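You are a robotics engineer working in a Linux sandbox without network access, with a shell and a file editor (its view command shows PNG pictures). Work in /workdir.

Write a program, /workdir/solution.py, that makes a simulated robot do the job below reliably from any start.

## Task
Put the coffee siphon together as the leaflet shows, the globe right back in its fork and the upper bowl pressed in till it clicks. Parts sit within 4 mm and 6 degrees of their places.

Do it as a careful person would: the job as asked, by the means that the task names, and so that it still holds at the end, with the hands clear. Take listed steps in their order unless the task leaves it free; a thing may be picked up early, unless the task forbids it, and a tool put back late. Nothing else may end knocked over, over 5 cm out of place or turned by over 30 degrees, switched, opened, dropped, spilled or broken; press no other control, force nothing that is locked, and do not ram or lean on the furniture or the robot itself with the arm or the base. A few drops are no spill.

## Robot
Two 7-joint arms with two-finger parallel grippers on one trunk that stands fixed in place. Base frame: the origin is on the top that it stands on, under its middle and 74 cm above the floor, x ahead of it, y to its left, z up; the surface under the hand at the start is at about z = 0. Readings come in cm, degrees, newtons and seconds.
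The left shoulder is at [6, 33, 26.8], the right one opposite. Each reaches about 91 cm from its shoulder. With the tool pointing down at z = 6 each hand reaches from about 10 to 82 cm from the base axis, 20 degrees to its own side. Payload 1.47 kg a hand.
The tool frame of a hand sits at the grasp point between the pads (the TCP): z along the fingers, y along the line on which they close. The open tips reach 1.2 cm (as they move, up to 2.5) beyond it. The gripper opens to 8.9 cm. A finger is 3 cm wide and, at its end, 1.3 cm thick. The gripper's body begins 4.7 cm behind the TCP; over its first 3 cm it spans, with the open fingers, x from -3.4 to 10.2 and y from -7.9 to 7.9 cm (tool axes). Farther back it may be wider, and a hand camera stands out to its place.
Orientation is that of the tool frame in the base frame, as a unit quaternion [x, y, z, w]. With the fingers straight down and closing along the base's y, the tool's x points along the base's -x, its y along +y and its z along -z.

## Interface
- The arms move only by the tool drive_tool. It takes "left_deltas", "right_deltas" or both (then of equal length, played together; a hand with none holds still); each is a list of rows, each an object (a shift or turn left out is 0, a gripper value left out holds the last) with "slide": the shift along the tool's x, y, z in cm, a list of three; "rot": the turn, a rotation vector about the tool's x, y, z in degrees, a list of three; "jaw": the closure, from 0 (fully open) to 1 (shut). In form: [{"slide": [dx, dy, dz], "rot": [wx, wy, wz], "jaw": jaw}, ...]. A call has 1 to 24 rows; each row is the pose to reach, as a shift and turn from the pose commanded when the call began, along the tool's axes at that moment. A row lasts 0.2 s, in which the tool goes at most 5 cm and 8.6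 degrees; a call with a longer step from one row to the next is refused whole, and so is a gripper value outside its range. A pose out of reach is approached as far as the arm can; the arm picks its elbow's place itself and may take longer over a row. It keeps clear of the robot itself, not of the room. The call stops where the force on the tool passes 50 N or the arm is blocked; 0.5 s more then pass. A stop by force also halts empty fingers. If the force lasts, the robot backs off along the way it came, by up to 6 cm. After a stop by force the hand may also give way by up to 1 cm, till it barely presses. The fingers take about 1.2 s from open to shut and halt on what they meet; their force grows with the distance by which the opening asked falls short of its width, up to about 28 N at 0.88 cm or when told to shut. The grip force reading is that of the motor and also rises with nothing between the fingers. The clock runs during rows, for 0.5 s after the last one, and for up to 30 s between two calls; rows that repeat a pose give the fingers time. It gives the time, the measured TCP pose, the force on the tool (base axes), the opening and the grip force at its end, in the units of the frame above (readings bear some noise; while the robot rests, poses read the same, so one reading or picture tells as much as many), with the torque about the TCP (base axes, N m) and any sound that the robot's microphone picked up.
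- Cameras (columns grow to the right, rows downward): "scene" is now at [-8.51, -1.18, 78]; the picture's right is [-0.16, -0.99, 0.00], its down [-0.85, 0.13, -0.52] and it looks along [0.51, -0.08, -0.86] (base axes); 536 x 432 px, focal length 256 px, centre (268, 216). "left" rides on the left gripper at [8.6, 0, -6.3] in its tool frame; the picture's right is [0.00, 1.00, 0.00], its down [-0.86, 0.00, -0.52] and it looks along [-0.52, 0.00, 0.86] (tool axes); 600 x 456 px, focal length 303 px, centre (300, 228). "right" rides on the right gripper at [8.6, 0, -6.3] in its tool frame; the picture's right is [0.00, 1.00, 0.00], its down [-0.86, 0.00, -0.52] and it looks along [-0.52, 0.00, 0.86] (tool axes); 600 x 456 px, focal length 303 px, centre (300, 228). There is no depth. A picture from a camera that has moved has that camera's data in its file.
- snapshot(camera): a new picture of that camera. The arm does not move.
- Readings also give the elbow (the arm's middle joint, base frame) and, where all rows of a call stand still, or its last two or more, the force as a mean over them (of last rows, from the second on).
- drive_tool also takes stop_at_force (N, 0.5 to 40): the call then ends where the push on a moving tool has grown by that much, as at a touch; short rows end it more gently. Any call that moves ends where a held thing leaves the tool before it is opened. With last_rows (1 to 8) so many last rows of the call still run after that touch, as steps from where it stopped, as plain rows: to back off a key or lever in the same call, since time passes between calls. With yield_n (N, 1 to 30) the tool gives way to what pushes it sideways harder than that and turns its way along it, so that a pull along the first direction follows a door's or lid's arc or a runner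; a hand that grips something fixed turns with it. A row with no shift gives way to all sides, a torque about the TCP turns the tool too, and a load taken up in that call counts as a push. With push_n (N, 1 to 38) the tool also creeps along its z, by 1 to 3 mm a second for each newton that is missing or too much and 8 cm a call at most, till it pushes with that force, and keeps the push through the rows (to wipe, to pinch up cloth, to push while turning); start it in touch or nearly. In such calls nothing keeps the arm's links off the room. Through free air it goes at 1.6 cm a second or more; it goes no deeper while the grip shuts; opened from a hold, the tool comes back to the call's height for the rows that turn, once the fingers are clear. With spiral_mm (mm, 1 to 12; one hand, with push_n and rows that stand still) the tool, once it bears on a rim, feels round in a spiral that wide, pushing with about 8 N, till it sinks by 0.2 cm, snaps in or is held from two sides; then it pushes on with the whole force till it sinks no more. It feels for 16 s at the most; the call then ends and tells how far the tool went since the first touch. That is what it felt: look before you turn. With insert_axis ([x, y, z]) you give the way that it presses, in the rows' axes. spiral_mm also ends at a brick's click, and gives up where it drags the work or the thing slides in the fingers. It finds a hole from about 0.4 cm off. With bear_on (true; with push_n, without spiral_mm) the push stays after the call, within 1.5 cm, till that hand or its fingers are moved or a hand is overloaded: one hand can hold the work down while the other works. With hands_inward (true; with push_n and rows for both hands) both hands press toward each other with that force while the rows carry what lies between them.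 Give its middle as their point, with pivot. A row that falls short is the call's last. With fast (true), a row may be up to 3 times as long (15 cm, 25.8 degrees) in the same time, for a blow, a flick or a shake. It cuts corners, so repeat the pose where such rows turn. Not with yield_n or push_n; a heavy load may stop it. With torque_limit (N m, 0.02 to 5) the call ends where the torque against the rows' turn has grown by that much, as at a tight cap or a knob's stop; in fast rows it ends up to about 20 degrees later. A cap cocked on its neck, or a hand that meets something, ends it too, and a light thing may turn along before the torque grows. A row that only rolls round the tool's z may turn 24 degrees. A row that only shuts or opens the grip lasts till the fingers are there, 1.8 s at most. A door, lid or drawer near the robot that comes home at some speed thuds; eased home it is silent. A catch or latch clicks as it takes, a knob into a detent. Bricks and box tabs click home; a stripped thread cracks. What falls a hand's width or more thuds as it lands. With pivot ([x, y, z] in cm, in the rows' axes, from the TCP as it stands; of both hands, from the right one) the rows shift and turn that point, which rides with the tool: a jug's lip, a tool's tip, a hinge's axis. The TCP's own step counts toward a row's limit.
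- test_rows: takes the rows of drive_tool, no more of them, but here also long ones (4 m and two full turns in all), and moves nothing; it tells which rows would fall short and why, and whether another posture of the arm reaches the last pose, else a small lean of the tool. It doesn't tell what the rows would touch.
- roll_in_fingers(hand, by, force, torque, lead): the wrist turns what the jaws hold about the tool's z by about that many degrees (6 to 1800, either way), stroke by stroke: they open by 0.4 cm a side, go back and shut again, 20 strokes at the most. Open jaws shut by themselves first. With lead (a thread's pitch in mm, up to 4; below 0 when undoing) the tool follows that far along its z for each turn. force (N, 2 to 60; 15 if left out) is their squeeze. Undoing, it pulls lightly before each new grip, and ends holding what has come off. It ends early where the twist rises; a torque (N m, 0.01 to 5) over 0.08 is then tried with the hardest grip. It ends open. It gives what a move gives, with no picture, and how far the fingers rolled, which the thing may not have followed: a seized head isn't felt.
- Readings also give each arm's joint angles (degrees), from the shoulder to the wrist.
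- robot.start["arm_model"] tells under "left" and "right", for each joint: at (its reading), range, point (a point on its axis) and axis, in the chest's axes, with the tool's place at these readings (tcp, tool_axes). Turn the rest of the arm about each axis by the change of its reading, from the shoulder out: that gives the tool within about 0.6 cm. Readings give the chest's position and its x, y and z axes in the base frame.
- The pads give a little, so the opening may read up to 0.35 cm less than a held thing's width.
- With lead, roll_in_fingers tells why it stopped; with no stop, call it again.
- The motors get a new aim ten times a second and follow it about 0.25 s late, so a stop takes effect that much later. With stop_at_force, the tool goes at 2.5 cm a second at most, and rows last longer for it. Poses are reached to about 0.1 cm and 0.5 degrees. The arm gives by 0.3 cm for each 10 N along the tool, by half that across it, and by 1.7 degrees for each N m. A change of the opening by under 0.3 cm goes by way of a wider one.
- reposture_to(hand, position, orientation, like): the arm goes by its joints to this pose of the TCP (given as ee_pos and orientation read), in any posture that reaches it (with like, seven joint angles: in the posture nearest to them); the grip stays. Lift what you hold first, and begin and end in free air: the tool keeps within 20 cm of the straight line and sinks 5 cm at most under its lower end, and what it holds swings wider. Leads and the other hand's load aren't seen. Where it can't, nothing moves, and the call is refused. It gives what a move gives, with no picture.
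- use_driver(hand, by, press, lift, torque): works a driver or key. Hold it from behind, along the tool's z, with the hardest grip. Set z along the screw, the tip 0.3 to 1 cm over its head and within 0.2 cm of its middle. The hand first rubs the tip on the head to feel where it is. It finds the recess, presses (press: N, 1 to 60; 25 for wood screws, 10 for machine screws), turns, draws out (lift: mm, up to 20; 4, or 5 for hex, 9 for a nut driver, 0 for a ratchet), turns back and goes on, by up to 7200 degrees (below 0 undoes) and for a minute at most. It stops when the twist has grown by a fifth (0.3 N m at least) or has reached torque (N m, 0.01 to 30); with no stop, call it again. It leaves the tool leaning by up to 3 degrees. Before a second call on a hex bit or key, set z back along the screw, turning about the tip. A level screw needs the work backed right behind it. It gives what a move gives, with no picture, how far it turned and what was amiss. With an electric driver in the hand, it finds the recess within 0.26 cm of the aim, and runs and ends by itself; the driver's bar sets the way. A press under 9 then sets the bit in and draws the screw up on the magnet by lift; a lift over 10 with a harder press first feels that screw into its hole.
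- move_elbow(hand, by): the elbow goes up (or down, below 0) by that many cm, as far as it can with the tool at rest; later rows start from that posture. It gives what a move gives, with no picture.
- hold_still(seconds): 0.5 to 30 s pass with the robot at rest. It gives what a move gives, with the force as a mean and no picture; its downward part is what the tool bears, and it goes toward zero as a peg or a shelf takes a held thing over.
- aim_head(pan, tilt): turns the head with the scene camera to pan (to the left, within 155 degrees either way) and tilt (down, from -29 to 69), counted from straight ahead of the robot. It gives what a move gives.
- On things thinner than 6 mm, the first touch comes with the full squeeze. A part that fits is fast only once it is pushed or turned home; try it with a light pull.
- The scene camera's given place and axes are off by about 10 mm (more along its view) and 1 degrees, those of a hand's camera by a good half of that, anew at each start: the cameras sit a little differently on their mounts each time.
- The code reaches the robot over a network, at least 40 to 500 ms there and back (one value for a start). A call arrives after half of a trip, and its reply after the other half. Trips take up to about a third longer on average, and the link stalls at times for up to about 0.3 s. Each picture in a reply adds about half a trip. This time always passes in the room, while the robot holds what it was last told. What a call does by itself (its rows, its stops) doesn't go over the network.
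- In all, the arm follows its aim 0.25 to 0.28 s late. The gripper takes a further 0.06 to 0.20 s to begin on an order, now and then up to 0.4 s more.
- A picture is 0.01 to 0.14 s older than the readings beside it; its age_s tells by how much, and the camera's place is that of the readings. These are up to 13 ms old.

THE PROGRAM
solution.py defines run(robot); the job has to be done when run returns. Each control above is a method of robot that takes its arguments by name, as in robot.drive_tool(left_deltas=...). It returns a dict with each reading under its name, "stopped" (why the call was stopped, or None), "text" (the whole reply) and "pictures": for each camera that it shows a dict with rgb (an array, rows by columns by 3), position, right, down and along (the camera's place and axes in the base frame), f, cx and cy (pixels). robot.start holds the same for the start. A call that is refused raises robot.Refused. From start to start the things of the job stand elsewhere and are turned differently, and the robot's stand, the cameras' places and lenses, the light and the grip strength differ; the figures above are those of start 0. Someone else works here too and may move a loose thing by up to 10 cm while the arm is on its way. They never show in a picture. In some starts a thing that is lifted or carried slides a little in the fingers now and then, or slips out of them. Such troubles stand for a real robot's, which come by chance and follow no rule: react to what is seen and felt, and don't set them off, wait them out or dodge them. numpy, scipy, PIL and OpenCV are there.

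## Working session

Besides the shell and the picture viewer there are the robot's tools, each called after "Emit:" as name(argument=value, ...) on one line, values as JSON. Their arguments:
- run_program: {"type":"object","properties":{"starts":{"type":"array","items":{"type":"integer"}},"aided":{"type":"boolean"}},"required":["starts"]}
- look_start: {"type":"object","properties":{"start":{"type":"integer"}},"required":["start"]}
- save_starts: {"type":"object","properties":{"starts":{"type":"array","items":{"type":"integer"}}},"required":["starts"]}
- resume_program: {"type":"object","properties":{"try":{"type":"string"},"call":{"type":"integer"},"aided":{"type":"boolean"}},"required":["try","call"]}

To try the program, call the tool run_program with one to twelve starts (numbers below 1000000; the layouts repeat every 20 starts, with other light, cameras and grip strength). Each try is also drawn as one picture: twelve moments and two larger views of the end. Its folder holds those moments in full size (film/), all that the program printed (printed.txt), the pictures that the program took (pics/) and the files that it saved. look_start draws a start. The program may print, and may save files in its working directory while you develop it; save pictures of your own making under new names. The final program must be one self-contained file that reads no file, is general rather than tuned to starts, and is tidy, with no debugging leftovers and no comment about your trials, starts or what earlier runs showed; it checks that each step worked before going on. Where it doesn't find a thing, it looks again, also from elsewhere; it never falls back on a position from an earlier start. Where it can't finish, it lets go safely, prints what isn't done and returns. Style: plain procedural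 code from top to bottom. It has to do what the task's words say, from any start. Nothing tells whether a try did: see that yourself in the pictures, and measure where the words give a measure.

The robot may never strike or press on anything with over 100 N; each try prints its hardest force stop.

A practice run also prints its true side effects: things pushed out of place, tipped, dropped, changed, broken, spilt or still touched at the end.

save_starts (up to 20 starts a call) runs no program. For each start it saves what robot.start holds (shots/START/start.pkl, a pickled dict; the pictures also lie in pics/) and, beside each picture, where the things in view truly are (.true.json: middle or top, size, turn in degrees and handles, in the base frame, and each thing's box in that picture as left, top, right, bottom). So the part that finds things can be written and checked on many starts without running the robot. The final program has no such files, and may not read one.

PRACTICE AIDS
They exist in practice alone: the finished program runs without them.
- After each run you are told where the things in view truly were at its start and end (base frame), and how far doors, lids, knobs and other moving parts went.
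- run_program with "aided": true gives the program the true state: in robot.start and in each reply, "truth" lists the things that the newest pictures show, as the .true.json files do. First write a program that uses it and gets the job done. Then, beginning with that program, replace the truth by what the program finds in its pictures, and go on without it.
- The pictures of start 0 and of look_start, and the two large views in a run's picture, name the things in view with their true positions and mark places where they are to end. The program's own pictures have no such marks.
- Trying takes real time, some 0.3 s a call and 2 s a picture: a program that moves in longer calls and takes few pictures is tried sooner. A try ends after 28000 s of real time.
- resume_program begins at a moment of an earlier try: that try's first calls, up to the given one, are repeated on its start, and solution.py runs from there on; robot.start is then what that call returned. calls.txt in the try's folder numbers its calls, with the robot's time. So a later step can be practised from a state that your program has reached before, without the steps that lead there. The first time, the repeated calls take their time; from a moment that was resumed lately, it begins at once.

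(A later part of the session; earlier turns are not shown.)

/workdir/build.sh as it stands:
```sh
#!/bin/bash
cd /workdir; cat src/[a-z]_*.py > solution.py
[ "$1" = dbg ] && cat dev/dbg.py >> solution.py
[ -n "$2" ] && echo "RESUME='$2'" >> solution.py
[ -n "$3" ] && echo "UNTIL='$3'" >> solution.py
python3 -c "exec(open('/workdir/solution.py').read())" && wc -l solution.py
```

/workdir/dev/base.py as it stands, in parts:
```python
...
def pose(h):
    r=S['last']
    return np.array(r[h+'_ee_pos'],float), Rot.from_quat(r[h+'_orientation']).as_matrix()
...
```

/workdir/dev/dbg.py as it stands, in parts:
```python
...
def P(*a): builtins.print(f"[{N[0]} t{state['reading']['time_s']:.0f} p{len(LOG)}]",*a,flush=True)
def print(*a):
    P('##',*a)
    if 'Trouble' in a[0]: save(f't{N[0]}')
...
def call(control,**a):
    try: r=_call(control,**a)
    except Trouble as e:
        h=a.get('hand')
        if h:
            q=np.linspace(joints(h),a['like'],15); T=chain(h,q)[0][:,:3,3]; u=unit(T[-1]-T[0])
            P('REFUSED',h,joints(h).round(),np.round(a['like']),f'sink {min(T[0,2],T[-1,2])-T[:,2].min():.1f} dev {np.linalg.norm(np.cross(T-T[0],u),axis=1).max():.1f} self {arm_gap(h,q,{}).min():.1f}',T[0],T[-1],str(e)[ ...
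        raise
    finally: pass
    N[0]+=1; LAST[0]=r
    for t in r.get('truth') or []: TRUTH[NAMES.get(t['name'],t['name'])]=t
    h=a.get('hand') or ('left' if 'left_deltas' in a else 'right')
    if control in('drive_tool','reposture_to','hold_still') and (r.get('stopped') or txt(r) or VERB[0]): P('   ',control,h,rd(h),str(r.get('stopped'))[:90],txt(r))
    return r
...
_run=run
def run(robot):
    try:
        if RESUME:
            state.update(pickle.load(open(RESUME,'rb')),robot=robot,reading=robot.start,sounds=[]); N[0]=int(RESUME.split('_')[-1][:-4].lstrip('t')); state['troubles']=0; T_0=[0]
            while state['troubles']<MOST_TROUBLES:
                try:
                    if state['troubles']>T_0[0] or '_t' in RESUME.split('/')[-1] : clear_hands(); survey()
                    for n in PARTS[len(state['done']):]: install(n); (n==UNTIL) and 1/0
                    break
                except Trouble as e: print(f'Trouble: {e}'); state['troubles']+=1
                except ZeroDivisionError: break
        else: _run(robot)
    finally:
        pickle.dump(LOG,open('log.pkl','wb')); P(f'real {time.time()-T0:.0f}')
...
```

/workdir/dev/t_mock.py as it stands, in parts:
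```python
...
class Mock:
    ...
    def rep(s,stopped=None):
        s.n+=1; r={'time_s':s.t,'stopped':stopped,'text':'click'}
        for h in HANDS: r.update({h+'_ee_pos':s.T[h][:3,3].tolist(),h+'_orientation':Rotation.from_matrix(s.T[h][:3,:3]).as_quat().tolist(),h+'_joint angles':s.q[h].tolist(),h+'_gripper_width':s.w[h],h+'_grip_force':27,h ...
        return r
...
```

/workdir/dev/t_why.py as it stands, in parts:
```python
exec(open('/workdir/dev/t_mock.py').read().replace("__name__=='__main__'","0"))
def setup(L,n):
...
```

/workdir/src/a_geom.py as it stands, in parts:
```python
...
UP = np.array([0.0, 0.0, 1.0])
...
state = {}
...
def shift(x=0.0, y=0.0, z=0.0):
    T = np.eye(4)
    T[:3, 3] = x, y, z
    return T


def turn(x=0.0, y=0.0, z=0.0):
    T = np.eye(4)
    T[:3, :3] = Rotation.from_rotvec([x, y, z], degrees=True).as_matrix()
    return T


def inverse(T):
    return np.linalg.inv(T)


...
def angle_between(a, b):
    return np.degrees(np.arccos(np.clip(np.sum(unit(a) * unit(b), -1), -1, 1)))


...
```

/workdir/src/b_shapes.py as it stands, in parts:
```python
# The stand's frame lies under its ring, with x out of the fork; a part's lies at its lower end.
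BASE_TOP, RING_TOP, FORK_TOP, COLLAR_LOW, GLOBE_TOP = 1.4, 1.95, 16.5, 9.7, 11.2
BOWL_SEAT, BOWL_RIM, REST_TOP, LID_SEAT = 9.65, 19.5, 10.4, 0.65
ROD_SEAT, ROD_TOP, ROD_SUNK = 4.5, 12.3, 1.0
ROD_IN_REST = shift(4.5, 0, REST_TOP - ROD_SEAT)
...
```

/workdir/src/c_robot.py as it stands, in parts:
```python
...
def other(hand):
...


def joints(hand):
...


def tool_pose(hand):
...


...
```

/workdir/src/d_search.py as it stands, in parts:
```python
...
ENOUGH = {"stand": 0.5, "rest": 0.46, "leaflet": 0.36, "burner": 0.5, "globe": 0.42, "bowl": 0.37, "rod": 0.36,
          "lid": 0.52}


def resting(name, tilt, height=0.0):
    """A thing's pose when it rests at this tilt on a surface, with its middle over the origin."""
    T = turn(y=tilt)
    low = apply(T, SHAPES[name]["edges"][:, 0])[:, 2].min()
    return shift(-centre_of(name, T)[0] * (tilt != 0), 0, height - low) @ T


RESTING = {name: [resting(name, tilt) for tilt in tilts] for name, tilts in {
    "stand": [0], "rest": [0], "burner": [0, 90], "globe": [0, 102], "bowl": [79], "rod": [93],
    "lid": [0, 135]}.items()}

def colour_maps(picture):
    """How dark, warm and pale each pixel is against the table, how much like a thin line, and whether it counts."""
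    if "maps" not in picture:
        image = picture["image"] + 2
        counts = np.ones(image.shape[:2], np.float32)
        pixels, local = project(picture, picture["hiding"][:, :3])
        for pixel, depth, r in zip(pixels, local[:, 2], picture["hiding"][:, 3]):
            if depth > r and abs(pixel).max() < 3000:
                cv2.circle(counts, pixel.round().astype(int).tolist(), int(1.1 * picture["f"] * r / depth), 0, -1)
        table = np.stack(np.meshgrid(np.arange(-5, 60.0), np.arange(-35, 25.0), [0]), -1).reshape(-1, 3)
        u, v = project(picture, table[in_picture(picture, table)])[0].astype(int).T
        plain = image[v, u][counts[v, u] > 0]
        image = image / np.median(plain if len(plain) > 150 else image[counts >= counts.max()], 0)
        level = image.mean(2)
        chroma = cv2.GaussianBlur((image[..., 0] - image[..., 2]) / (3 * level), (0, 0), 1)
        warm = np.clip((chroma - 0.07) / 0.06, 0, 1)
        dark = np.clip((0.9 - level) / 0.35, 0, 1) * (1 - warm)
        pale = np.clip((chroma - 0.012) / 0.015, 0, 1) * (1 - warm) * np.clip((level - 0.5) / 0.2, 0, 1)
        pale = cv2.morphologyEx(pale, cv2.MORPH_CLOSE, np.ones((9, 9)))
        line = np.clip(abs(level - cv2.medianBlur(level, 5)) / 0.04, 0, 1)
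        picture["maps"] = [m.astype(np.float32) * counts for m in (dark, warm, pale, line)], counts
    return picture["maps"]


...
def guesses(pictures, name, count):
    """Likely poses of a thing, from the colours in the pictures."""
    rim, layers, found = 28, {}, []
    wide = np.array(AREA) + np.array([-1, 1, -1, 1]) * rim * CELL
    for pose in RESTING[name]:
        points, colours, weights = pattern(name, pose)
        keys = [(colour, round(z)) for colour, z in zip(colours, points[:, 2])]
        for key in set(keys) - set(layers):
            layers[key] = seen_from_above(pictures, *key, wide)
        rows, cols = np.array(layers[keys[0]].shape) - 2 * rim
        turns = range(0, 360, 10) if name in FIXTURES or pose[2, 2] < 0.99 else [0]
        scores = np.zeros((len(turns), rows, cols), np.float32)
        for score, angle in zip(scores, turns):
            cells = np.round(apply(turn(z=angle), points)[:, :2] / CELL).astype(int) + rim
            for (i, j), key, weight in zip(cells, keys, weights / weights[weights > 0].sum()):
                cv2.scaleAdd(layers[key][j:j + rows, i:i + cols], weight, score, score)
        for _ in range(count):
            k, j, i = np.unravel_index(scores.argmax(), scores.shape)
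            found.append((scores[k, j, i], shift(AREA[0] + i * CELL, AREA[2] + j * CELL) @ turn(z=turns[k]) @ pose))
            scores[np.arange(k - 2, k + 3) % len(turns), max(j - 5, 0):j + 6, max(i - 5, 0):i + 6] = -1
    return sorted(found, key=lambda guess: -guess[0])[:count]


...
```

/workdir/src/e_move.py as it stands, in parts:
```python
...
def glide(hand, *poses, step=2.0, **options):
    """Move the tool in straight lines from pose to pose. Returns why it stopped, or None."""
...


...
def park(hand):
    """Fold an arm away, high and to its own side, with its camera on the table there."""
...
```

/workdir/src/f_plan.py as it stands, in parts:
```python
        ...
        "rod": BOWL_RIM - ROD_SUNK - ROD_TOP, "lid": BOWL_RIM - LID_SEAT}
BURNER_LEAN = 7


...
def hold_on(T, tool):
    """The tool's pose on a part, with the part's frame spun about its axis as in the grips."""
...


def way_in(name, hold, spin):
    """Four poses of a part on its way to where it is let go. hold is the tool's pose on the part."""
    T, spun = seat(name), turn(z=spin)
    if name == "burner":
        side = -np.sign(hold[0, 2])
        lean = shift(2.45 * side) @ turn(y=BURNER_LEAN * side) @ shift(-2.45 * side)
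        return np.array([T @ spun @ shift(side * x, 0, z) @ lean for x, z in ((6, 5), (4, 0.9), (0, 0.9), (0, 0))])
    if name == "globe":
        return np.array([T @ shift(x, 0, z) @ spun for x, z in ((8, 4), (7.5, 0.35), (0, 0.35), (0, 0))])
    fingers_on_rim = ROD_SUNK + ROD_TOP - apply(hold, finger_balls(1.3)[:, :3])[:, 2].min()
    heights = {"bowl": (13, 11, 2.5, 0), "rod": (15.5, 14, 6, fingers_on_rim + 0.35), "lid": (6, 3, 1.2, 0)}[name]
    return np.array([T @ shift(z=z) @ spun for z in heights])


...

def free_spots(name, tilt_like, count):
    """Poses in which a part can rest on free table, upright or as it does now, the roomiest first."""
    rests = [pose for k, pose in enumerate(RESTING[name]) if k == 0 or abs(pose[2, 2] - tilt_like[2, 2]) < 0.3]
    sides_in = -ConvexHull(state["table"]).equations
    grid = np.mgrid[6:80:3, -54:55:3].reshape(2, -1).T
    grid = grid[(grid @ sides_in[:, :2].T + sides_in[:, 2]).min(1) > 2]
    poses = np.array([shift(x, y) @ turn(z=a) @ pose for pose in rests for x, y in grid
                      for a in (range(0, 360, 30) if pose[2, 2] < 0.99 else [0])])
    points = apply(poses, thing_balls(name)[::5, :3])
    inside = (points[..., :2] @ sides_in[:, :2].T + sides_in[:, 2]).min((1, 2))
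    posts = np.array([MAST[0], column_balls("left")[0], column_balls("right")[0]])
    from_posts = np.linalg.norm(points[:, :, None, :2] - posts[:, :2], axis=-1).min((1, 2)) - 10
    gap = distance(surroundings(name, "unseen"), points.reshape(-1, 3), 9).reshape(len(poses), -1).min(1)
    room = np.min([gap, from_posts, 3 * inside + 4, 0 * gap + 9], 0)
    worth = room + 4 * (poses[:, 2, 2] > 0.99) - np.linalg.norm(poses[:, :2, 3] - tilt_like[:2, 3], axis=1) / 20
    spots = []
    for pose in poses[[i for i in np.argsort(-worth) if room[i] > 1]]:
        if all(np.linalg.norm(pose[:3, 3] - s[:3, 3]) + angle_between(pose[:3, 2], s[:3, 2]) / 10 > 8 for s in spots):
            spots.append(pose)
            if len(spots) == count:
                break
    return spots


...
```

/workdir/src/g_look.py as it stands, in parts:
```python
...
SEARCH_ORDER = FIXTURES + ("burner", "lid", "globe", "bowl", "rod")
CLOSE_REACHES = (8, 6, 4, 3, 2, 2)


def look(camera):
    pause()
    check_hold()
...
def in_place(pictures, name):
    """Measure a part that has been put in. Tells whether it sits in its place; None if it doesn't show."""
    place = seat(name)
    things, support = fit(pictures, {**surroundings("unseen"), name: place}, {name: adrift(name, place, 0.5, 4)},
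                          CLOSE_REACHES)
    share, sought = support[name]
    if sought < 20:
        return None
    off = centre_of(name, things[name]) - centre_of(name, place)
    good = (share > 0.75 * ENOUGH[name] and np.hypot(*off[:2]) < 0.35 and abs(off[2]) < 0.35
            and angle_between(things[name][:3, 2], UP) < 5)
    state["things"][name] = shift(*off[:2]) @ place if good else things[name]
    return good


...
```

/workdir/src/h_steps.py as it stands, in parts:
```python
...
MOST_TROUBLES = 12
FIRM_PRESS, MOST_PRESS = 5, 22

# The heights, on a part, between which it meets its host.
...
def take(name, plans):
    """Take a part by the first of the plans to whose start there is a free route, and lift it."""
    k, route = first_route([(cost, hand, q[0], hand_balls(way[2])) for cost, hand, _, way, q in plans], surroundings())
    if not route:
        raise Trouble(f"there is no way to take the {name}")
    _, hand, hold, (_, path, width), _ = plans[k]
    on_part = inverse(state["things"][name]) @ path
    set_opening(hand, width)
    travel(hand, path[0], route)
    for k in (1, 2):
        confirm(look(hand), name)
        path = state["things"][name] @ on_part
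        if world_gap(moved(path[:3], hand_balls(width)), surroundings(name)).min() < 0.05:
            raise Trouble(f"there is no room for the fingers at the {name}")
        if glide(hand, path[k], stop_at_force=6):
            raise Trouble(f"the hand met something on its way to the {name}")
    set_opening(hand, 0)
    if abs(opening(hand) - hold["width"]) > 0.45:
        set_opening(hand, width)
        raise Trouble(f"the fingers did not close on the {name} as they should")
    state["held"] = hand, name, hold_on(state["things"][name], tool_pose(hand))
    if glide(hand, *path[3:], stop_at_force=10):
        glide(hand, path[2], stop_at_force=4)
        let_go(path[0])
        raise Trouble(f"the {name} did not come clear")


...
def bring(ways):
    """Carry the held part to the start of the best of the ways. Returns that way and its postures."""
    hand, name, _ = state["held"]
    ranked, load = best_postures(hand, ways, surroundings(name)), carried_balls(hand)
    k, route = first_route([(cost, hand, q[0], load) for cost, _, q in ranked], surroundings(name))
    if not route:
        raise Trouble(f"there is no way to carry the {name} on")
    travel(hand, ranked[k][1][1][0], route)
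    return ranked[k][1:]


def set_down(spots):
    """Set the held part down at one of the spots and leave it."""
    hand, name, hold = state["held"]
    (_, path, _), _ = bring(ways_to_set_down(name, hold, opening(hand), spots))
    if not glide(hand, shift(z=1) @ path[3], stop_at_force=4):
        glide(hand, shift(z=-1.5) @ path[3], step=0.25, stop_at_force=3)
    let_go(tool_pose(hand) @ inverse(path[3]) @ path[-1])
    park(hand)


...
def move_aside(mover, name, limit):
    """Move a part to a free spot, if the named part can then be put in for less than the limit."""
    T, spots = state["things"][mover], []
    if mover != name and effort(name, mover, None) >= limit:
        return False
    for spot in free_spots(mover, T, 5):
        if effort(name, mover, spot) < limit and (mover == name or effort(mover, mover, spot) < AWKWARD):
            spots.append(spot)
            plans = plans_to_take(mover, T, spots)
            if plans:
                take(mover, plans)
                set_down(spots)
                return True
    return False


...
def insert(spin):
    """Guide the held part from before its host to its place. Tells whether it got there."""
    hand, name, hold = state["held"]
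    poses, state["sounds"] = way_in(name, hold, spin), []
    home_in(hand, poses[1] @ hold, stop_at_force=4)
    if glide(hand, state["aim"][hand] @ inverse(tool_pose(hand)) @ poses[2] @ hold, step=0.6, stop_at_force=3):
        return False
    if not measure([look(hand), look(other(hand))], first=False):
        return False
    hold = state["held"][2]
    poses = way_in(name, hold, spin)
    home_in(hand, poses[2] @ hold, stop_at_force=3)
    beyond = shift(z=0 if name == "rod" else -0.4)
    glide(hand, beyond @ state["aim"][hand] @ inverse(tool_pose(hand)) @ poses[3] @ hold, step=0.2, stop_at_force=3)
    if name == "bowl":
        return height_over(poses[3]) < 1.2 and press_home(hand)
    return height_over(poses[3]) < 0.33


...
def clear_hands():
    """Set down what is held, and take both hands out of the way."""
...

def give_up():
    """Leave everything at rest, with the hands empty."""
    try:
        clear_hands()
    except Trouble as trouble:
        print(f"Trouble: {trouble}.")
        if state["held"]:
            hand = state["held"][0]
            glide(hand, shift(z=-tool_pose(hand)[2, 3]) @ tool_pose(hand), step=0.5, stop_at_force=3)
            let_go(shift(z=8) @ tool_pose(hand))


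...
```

```bash
cd /workdir && python3 - <<'EOF'
def sub(p,a,b,n=1):
    s=open(p).read(); assert s.count(a)>=1,(p,a); open(p,'w').write(s.replace(a,b))
sub('src/b_shapes.py',"1.4, 1.95, 16.5, 9.7, 11.2","1.4, 1.95, 16.55, 9.65, 11.2")
sub('src/b_shapes.py',"9.65, 19.5, 10.4, 0.65","9.5, 19.5, 10.4, 0.7")
sub('src/b_shapes.py',"4.5, 12.3, 1.0","4.5, 12.3, 1.4")
sub('src/f_plan.py','''BURNER_LEAN = 7
''','''
# The hand's angle from the vertical as it sets the burner under the fork, with its camera underneath or on top.
UNDER_FORK = (49, -73)
''')
sub('src/f_plan.py','''        side = -np.sign(hold[0, 2])
        lean = shift(2.45 * side) @ turn(y=BURNER_LEAN * side) @ shift(-2.45 * side)
''','''        tilt = np.degrees(np.arctan2(-hold[0, 2], -hold[2, 2]))
        side, angle = np.sign(tilt), np.clip(UNDER_FORK[int(tilt < 0)] - tilt, -14, 14)
        lean = shift(2.3 * np.sign(angle)) @ turn(y=angle) @ shift(-2.3 * np.sign(angle))
''')
s=open('src/f_plan.py').read()
a=s.index("def free_spots"); b=s.index("    sides_in = ")
s=s[:a]+'''def natural_tilts(name):
    """The tilts at which a part can be set down: its usual one, and the one at which it may lie now."""
    tilt = angle_between(state["things"][name][:3, 2], UP)
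    return [t for t in TILTS[name] if t == TILTS[name][0] or abs(t - tilt) < 18]


def free_spots(name, tilts, count):
    """Poses at these tilts in which a part stands on free table, the roomiest and nearest first."""
    rests, near = [resting(name, tilt) for tilt in tilts], state["things"][name][:2, 3]
'''+s[b:]
s=s.replace("np.linalg.norm(poses[:, :2, 3] - tilt_like[:2, 3], axis=1) / 20","np.linalg.norm(poses[:, :2, 3] - near, axis=1) / 20")
s=s.replace("if pose[2, 2] < 0.99 else [0])])\n    points","if pose[2, 2] < 0.999 else [0])])\n    points")
open('src/f_plan.py','w').write(s)
s=open('src/d_search.py').read()
a=s.index("RESTING = {"); b=s.index("def colour_maps")
s=s[:a]+s[b:]
s=s.replace('''          "lid": 0.52}
''','''          "lid": 0.52}

# The tilts at which each thing can rest on the table, the usual one first.
TILTS = {"stand": [0], "rest": [0], "burner": [0, 90], "globe": [0, 102], "bowl": [79], "rod": [93], "lid": [0, 135]}
''')
s=s.replace('''    for pose in RESTING[name]:
        points, colours''','''    for pose in [resting(name, tilt) for tilt in TILTS[name]]:
        points, colours''')
s=s.replace('''def resting(name, tilt, height=0.0):
    """A thing's pose when it rests at this tilt on a surface, with its middle over the origin."""''','''def resting(name, tilt):
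    """A thing's pose when it rests at this tilt on the table, with its middle over the origin."""''')
s=s.replace("0, height - low) @ T","0, -low) @ T")
open('src/d_search.py','w').write(s)
sub('src/h_steps.py',"for spot in free_spots(mover, T, 5):","for spot in free_spots(mover, natural_tilts(mover), 5):")
sub('src/h_steps.py','''        hand, name, _ = state["held"]
        park(other(hand))
        set_down(free_spots(name, state["things"][name], 12))''','''        hand, name, hold = state["held"]
        hanging = angle_between(hold[:3, 2], -UP)
        park(other(hand))
        set_down(free_spots(name, natural_tilts(name), 10) + free_spots(name, [hanging / 4], 4)
                 + free_spots(name, [hanging], 4))''')
sub('src/h_steps.py','''    if glide(hand, state["aim"][hand] @ inverse(tool_pose(hand)) @ poses[2] @ hold, step=0.6, stop_at_force=3):
        return False
    if not measure''','''    glide(hand, state["aim"][hand] @ inverse(tool_pose(hand)) @ poses[2] @ hold, step=0.6, stop_at_force=3)
    if np.linalg.norm((state["things"][name] - poses[2])[:3, 3]) > 0.35:
        return False
    if not measure''')
sub('src/h_steps.py','''beyond = shift(z=0 if name == "rod" else -0.4)''','''beyond = shift(z=-PADS_IN_BOWL if name == "rod" else -0.4)''')
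sub('src/h_steps.py','''FIRM_PRESS, MOST_PRESS = 5, 22
''','''FIRM_PRESS, MOST_PRESS = 5, 18

# How much lower the rod goes from where the fingers are just over the bowl's rim: only their pads fit in.
PADS_IN_BOWL = 1.1
''')
s=open('src/h_steps.py').read()
a=s.index("def give_up"); b=s.index("def run(")
s=s[:a]+'''def give_up():
    """Leave everything at rest, with the hands empty."""
    for _ in range(3):
        try:
            return clear_hands()
        except Trouble as trouble:
            print(f"Trouble: {trouble}.")


'''+s[b:]
open('src/h_steps.py','w').write(s)
sub('src/g_look.py','''np.hypot(*off[:2]) < 0.35 and abs(off[2]) < 0.35''','''np.hypot(*off[:2]) < ASIDE[name] and abs(off[2]) < 0.38''')
sub('src/g_look.py','''    state["things"][name] = shift(*off[:2]) @ place if good else things[name]''','''    state["things"][name] = shift(*off[:2] * (name == "globe")) @ place if good else things[name]''')
sub('src/g_look.py','''CLOSE_REACHES = (8, 6, 4, 3, 2, 2)
''','''CLOSE_REACHES = (8, 6, 4, 3, 2, 2)

# How far aside a part may seem to sit. All but the globe are centred by their seats once they are down in them.
ASIDE = {"burner": 0.45, "globe": 0.3, "bowl": 0.55, "rod": 0.5, "lid": 0.45}
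''')
sub('dev/dbg.py',"    h=a.get('hand') or (","    if control=='reposture_to' and abs(joints(a['hand'])-a['like']).max()>12: P('POSTURE off',a['hand'],joints(a['hand']).round(),np.round(a['like']))\n    h=a.get('hand') or (")
sub('dev/t_mock.py',"'text':'click'","'text':'heard: snap'")
EOF
grep -n "RESTING" src/*.py dev/t_*.py; ./build.sh dbg; (timeout 550 python3 dev/t_mock.py 3 4 > /tmp/m1.txt 2>&1 &  timeout 550 python3 dev/t_mock.py 0 7 >/tmp/m2.txt 2>&1; wait); cat /tmp/m1.txt /tmp/m2.txt
```

```text
1751 solution.py
3 | burner r t42 c6.5 | globe r t-0 c2.7 | bowl l t90 c4.9 -> [24. -9.  2.] | bowl l t75 c3.3 | rod r t-0 c2.2 | lid r t-0 c4.8 The siphon is put together.
   calls 258 sim 408 cpu 27
4 | burner r t42 c6.5 | globe r t-0 c1.6 | bowl r t-90 c8.0 -> [ 57. -30.   2.] | bowl r t-75 c3.0 | rod r t-0 c2.6 | lid l t-0 c3.2 The siphon is put together.
   calls 263 sim 417 cpu 34
0 | burner l t42 c6.3 | globe r t-0 c1.8 | bowl r t-90 c8.4 -> [ 54. -27.   2.] | bowl r t-75 c2.5 | rod r t-0 c2.6 | lid r t-0 c2.6 The siphon is put together.
   calls 265 sim 422 cpu 32
7 | burner l t42 c10.9 | globe l t-0 c4.5 | bowl l t75 c3.6 | rod r t-0 c4.4 | lid r t-0 c6.5 The siphon is put together.
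   calls 244 sim 387 cpu 34
```

```bash
cd /workdir && cat > dev/ed.py <<'EOF'
def sub(p,a,b):
    p='/workdir/'+p; s=open(p).read(); assert s.count(a)==1,(p,s.count(a),a); open(p,'w').write(s.replace(a,b))
def block(p,a,b,new):
    p='/workdir/'+p; s=open(p).read(); i=s.index(a); j=s.index(b,i+1) if b else len(s); open(p,'w').write(s[:i]+new+s[j:])
EOF
python3 - <<'EOF'
exec(open('/workdir/dev/ed.py').read())
sub('src/h_steps.py','''        set_down(free_spots(name, natural_tilts(name), 10) + free_spots(name, [hanging / 4], 4)
                 + free_spots(name, [hanging], 4))''','''        set_down([state["taken from"]] * (name == "rod") + free_spots(name, natural_tilts(name), 10)
                 + free_spots(name, [hanging / 4], 4) + free_spots(name, [hanging], 4))''')
sub('src/h_steps.py','''    state["held"] = hand, name, hold_on(state["things"][name], tool_pose(hand))
''','''    state["taken from"] = state["things"][name]
    state["held"] = hand, name, hold_on(state["things"][name], tool_pose(hand))
''')
EOF
./build.sh dbg
```

```text
1752 solution.py
```

Emit:
run_program(starts=[63,45,46,47,48,49,50,51,52,53,54,55], aided=true)

```text
start 63: the program ran to its end; ended at 599 s after 354 calls; force stops 0; side effects: none; picture: runs/020_start63/film.png
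truly, at the start (base frame, cm): siphon stand middle [35.9, -24.0, 8.9], turned -144.0 degrees; spirit burner middle [37.9, -3.2, 2.3], turned -56.0 degrees; glass globe middle [53.1, -31.2, 5.6], turned -174.0 degrees; filter rod middle [23.8, 13.8, 12.1], turned 123.0 degrees; siphon lid middle [49.6, -18.5, 1.6], turned 59.0 degrees; upper bowl middle [33.6, -0.8, 2.5], turned -34.0 degrees; leaflet middle [39.1, -55.4, 13.3], turned 133.0 degrees; wooden bowl rest middle [26.2, 10.1, 5.2], turned 123.0 degrees
truly, at the end (base frame, cm): siphon stand middle [35.9, -24.0, 8.9], turned -144.0 degrees; spirit burner middle [34.8, -22.4, 3.7], turned 11.0 degrees; glass globe middle [34.7, -22.4, 12.5], turned -170.0 degrees; siphon lid middle [34.7, -22.4, 29.0], turned -71.0 degrees; upper bowl middle [34.7, -22.4, 18.4], turned 136.0 degrees; leaflet middle [39.1, -55.4, 13.3], turned 133.0 degrees
 0.12 -0.08 -0.  ] err[ 0.05 -0.08 -0.05] tilt 0.0/0
[253 t440 p45]   confirm rod:0.69/66 [-0.02  0.01 -0.  ] err[ 0.03 -0.07 -0.05] tilt 0.0/0
[256 t449 p45]   lifted w1.27 g24.6 F[-0.3, -0.6, -0.7] M[0.0, 0.01, -0.02] z27.38
[258 t454 p45]   brought 0.0 195 w1.27 g25.2 F[0.4, -0.2, 0.3] M[0.01, -0.01, 0.03] z43.38
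[272 t475 p48]   measure True 3 rod:0.62/224 bowl:0.61/309 slid [-0.08  0.03 -0.04  0.69] host [-0.03  0.05 -0.1 ] err[-0.02 -0.05 -0.03] tilt 0.9/0
[281 t486 p50]   measure True 2 rod:0.62/158 bowl:0.57/209 slid [ 0.05  0.01 -0.02 -0.17] host [ 0.   -0.   -0.01] err[-0.08 -0.06 -0.09] tilt 0.4/1
[286 t495 p50]   insert True w1.27 g24.7 F[-0.9, -1.1, -0.8] M[-0.08, 0.08, 0.01] z29.72 off [ 0.    0.1  -1.12  0.3   0.25]
[292 t503 p52]   in_place rod True 2 rod:0.68/129 [ 0.12 -0.11  0.12] 0.2 err[ 0.04 -0.13 -0.05] tilt 0.2/0
[296 t512 p52] INSTALL lid real 728
[296 t512 p52]  take lid right cost 4.2 tilt -0 w 4.4
[302 t522 p53]   confirm lid:0.88/81 [ 0.06 -0.03  0.  ] err[ 0.09  0.01 -0.05] tilt 0.0/0
[305 t526 p54]   confirm lid:0.87/82 [ 0.01 -0.02  0.  ] err[ 0.1  -0.01 -0.05] tilt 0.0/0
[308 t535 p54]   lifted w1.89 g25.1 F[-0.3, -0.8, -0.2] M[-0.06, -0.02, -0.02] z12.03
[309 t537 p54] REFUSED right [ 58.  21. -52. 100. -98. -16. 124.] [ 55.  -8. -35. 112. -54.  39. 120.] sink 0.0 dev 5.5 self 17.5 [68.65 -8.23 32.29] [ 64.24 -21.88  42.69]  it found no way there; nothing moved
[309 t537 p54] REFUSED right [ 58.  21. -52. 100. -98. -16. 124.] [ 55.   6. -42. 107. -75.  12. 120.] sink 0.0 dev 1.5 self 17.5 [68.65 -8.23 32.29] [ 69.92 -14.82  41.6 ]  it found no way there; nothing moved
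[313 t544 p54]   brought 0.0 150 w1.89 g24.9 F[0.2, -0.3, 1.0] M[0.01, 0.0, 0.01] z37.43
[326 t563 p57]   measure True 3 lid:0.77/131 bowl:0.60/265 slid [-0.07  0.11  0.01 -0.87] host [ 0.09 -0.03  0.08] err[-0.04 -0.09  0.  ] tilt 1.0/0
[335 t572 p59]   measure True 2 lid:0.81/80 bowl:0.54/163 slid [-0.02  0.02 -0.01 -0.  ] host [0.01 0.02 0.01] err[ 0.03 -0.13 -0.01] tilt 0.6/1
[340 t579 p59]     drive_tool right w1.89 g24.8 F[-0.7, 0.3, 0.0] M[0.01, 0.03, 0.0] z31.58 stopped in row 9 (right hand): the force on the tool changed by as much as was asked; the  []
[341 t581 p59]   insert True w1.89 g24.4 F[0.3, -0.5, 0.4] M[0.02, -0.01, -0.01] z31.58 off [ 0.04  0.06  0.07  0.38 -0.26]
[347 t589 p61]   in_place lid True 2 lid:0.86/140 [-0.06  0.03  0.06] 0.6 err[-0.04 -0.05 -0.02] tilt 0.6/0
[352 t598 p61] ## The siphon is put together.
[352 t598 p61] real 837

start 45: the program ran to its end; ended at 679 s after 400 calls; force stops 0; side effects: none; picture: runs/020_start45/film.png
truly, at the start (base frame, cm): siphon stand middle [36.1, -18.5, 8.9], turned 134.0 degrees; spirit burner middle [48.4, -28.6, 2.3], turned -76.0 degrees; glass globe middle [58.2, -20.8, 5.6], turned -48.0 degrees; filter rod middle [18.1, 3.1, 12.1], turned 145.0 degrees; siphon lid middle [43.6, 0.8, 1.6], turned 9.0 degrees; upper bowl middle [28.7, -6.8, 2.5], turned -40.0 degrees; leaflet middle [44.3, -52.6, 13.3], turned 132.0 degrees; wooden bowl rest middle [21.7, 0.6, 5.2], turned 145.0 degrees
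truly, at the end (base frame, cm): siphon stand middle [36.1, -18.5, 8.9], turned 134.0 degrees; spirit burner middle [37.6, -17.2, 3.7], turned -47.0 degrees; glass globe middle [37.5, -17.1, 12.5], turned -50.0 degrees; siphon lid middle [37.4, -17.1, 29.0], turned -7.0 degrees; upper bowl middle [37.5, -17.1, 18.4], turned -25.0 degrees; leaflet middle [44.3, -52.6, 13.3], turned 132.0 degrees
l 699
[290 t509 p49]  take rod right cost 1.8 tilt -0 w 3.9
[295 t516 p50]   confirm rod:0.71/55 [ 0.04  0.1  -0.  ] err[ 0.   -0.02 -0.05] tilt 0.0/0
[298 t520 p51]   confirm rod:0.76/63 [-0.02  0.    0.  ] err[-0.02 -0.02 -0.05] tilt 0.0/0
[301 t529 p51]   lifted w1.25 g24.8 F[0.2, 0.0, -0.5] M[0.03, 0.03, -0.02] z27.33
[303 t533 p51]   brought 0.0 315 w1.25 g24.9 F[-0.4, 0.2, -0.5] M[-0.01, 0.02, 0.01] z43.16
[315 t549 p54]   measure True 3 rod:0.60/226 bowl:0.65/296 slid [-0.03 -0.01 -0.05  0.17] host [-0.04  0.23  0.07] err[-0.09  0.01 -0.  ] tilt 0.1/0
[324 t560 p56]   measure True 2 rod:0.70/148 bowl:0.61/208 slid [-0.03 -0.03  0.05 -0.19] host [-0.02  0.01 -0.01] err[ 0.03 -0.07 -0.02] tilt 0.8/1
[329 t570 p56]   insert True w1.25 g25.1 F[-0.1, 0.7, 0.3] M[0.0, 0.0, 0.02] z29.71 off [ 0.09  0.04 -1.16  0.16 -0.09]
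[335 t578 p58]   in_place rod True 2 rod:0.74/113 [ 0.21 -0.05 -0.01] 1.4 err[ 0.08 -0.09 -0.13] tilt 1.4/0
[335 t578 p58] REFUSED left [  26.  -31.   38.  135.   -1.   33. -157.] [  69.  -65.   -2.  165.   58.  -26. -162.] sink 0.0 dev 9.5 self 2.8 [27.85 -9.7  35.57] [32.13 10.31 51.37]  it found no way there; nothing moved
[337 t583 p58] POSTURE off left [ 34. -61. -15. 166. -54. -25. -66.] [  69.  -65.   -2.  165.   58.  -26. -162.]
[341 t593 p58] INSTALL lid real 817
[341 t593 p58]  take lid right cost 2.1 tilt -0 w 4.4
[346 t602 p59]   confirm lid:0.89/80 [0.06 0.01 0.  ] err[-0.02 -0.06 -0.05] tilt 0.0/0
[349 t606 p60]   confirm lid:0.85/81 [-0.    0.01  0.  ] err[-0.02 -0.05 -0.05] tilt 0.0/0
[352 t615 p60]   lifted w1.88 g25.0 F[1.0, 0.2, 0.0] M[0.0, 0.01, -0.03] z11.99
[355 t620 p60]   brought 0.0 345 w1.88 g24.9 F[0.1, 0.2, 0.4] M[0.04, 0.02, -0.03] z37.45
[368 t639 p63]   measure True 3 lid:0.69/141 bowl:0.58/291 slid [ 0.04  0.09  0.04 -1.36] host [ 0.03 -0.09  0.03] err[ 0.04 -0.03  0.08] tilt 1.7/1
[377 t648 p65]   measure True 2 lid:0.76/90 bowl:0.56/195 slid [-0.01  0.02  0.01  0.01] host [ 0.01 -0.02  0.  ] err[-0.02 -0.04 -0.03] tilt 0.7/2
[382 t655 p65]     drive_tool right w1.88 g24.9 F[0.2, 0.2, 0.6] M[0.01, -0.05, -0.02] z31.54 stopped in row 9 (right hand): the force on the tool changed by as much as was asked; the  []
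[383 t657 p65]   insert True w1.88 g24.8 F[1.1, -0.3, 0.6] M[0.0, -0.05, -0.03] z31.58 off [-0.17  0.17  0.13 -0.15 -0.02]
[389 t665 p67]   in_place lid True 2 lid:0.82/153 [-0.21  0.09  0.06] 0.9 err[-0.03 -0.03 -0.02] tilt 0.9/0
[396 t679 p67] ## The siphon is put together.
[396 t679 p67] real 925

start 46: the program ran to its end; ended at 614 s after 395 calls; force stops 0; side effects: none; picture: runs/020_start46/film.png
truly, at the start (base frame, cm): siphon stand middle [22.3, -10.8, 8.9], turned 43.0 degrees; spirit burner middle [42.0, -15.9, 2.3], turned -124.0 degrees; glass globe middle [47.5, -24.1, 5.6], turned 114.0 degrees; filter rod middle [8.6, 9.6, 12.1], turned 134.0 degrees; siphon lid middle [26.2, 10.3, 1.6], turned -106.0 degrees; upper bowl middle [38.5, -1.2, 2.5], turned -49.0 degrees; leaflet middle [41.3, -53.1, 13.3], turned 147.0 degrees; wooden bowl rest middle [11.7, 6.3, 5.2], turned 134.0 degrees
truly, at the end (base frame, cm): siphon stand middle [22.3, -10.8, 8.9], turned 43.0 degrees; spirit burner middle [23.7, -12.2, 3.7], turned 129.0 degrees; glass globe middle [23.8, -12.3, 12.5], turned 139.0 degrees; siphon lid middle [23.8, -12.2, 29.0], turned -79.0 degrees; upper bowl middle [23.8, -12.3, 18.4], turned -112.0 degrees; leaflet middle [41.3, -53.1, 13.3], turned 147.0 degrees
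0.2] M[0.02, -0.03, -0.02] z12.82
[296 t479 p49]     drive_tool right w1.9 g28.1 F[-0.2, 0.0, 0.3] M[0.02, -0.02, 0.02] z3.86 stopped in row 6 (right hand): the force on the tool changed by as much as was asked; the  []
[340 t539 p60]   recognise stand True 1 stand:0.71/1899
[340 t539 p60]   recognise rest True 1 rest:0.69/1504
[340 t539 p60]   recognise leaflet True 1 leaflet:0.58/2599
[340 t539 p60]   in_place burner True 11 burner:0.64/352 [0.03 0.04 0.11] 3.7 err[0.11 0.07 0.14] tilt 3.7/0
[340 t539 p60]   in_place globe True 11 globe:0.68/388 [ 0.11 -0.09 -0.04] 0.5 err[ 0.09  0.04 -0.  ] tilt 0.5/0
[340 t539 p60]   in_place bowl True 11 bowl:0.66/569 [ 0.03  0.03 -0.09] 0.4 err[ 0.13  0.08 -0.11] tilt 0.4/0
[340 t539 p60]   in_place rod True 11 rod:0.69/306 [ 0.06 -0.02 -0.03] 0.2 err[ 0.05  0.03 -0.05] tilt 0.2/0
[340 t539 p60]   recognise lid True 1 lid:0.81/317
[340 t539 p60] survey ['burner', 'globe', 'bowl', 'rod'] burner[ 23.8 -12.2   3.7]@0 globe[ 23.9 -12.3  12.5]@0 bowl[ 23.9 -12.3  18.4]@0 rod[ 23.9 -12.3  20.6]@0 stand[ 22.4 -10.7   8.9]@0 rest[11.8  6.3  5.2]@0 leaflet[ 41.3 -53.3  13.3]@0 lid[ 45.1 -15.    1.6]@0 real 757
[340 t539 p60] INSTALL lid real 757
[340 t539 p60]  take lid right cost 2.3 tilt -0 w 4.4
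[345 t550 p61]   confirm lid:0.88/80 [-0.01  0.01  0.  ] err[ 0.04  0.06 -0.02] tilt 0.1/0
[348 t553 p62]   confirm lid:0.87/84 [-0.02 -0.    0.  ] err[ 0.03  0.06 -0.02] tilt 0.1/0
[351 t561 p62]   lifted w1.88 g27.5 F[0.2, -0.2, 0.2] M[0.0, 0.0, 0.0] z12.35
[354 t566 p62]   brought 0.0 330 w1.88 g28.2 F[-1.0, 0.0, 0.1] M[0.01, -0.01, 0.0] z37.34
[359 t574 p63] POSTURE off left [  50.  -26.  -50.  113. -120.   -4.   91.] [  71.  -47.  -58.  121. -108.   17.   62.]
[368 t587 p65]   measure True 3 lid:0.81/135 bowl:0.58/303 slid [-0.01 -0.06  0.02  0.11] host [ 0.1   0.05 -0.05] err[ 0.09 -0.02  0.02] tilt 0.1/0
[374 t592 p67]   measure True 2 lid:0.83/86 bowl:0.56/199 slid [-0.02 -0.    0.    0.02] host [ 0.05 -0.01 -0.03] err[ 0.1  -0.04  0.06] tilt 0.6/0
[379 t598 p67]     drive_tool right w1.88 g27.9 F[0.7, 0.0, 0.6] M[0.01, 0.05, 0.01] z31.4 stopped in row 7 (right hand): the force on the tool changed by as much as was asked; the  []
[380 t600 p67]   insert True w1.88 g28.3 F[0.7, 0.7, 0.7] M[0.05, 0.04, -0.01] z31.4 off [-0.09 -0.04  0.13 -0.15 -0.05]
[386 t607 p69]   in_place lid True 2 lid:0.85/155 [-0.05  0.07  0.12] 0.8 err[ 0.05 -0.02  0.02] tilt 0.8/0
[389 t614 p69] ## The siphon is put together.
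[389 t614 p69] real 857

start 47: the program ran to its end; ended at 687 s after 433 calls; force stops 0; side effects: none; picture: runs/020_start47/film.png
truly, at the start (base frame, cm): siphon stand middle [6.2, -12.5, 8.9], turned 88.0 degrees; spirit burner middle [7.1, 19.9, 2.3], turned 50.0 degrees; glass globe middle [23.9, 4.9, 5.6], turned -122.0 degrees; filter rod middle [28.2, -31.4, 12.1], turned -69.0 degrees; siphon lid middle [7.9, 8.9, 1.6], turned 170.0 degrees; upper bowl middle [25.3, -7.9, 2.5], turned -129.0 degrees; leaflet middle [48.7, 14.0, 13.3], turned -95.0 degrees; wooden bowl rest middle [26.6, -27.2, 5.2], turned -69.0 degrees
truly, at the end (base frame, cm): siphon stand middle [6.2, -12.5, 8.9], turned 88.0 degrees; spirit burner middle [8.2, -12.5, 3.7], turned 108.0 degrees; glass globe middle [8.6, -12.5, 12.5], turned -169.0 degrees; siphon lid middle [8.7, -12.4, 29.0], turned 153.0 degrees; upper bowl middle [8.6, -12.5, 18.4], turned -69.0 degrees
0.61/336 [-0.02  0.05 -0.16] 0.1 err[ 0.03  0.01 -0.1 ] tilt 0.1/0
[360 t575 p65]   in_place rod True 7 rod:0.56/164 [-0.05  0.07 -0.14] 0.5 err[ 0.11  0.02 -0.08] tilt 0.5/0
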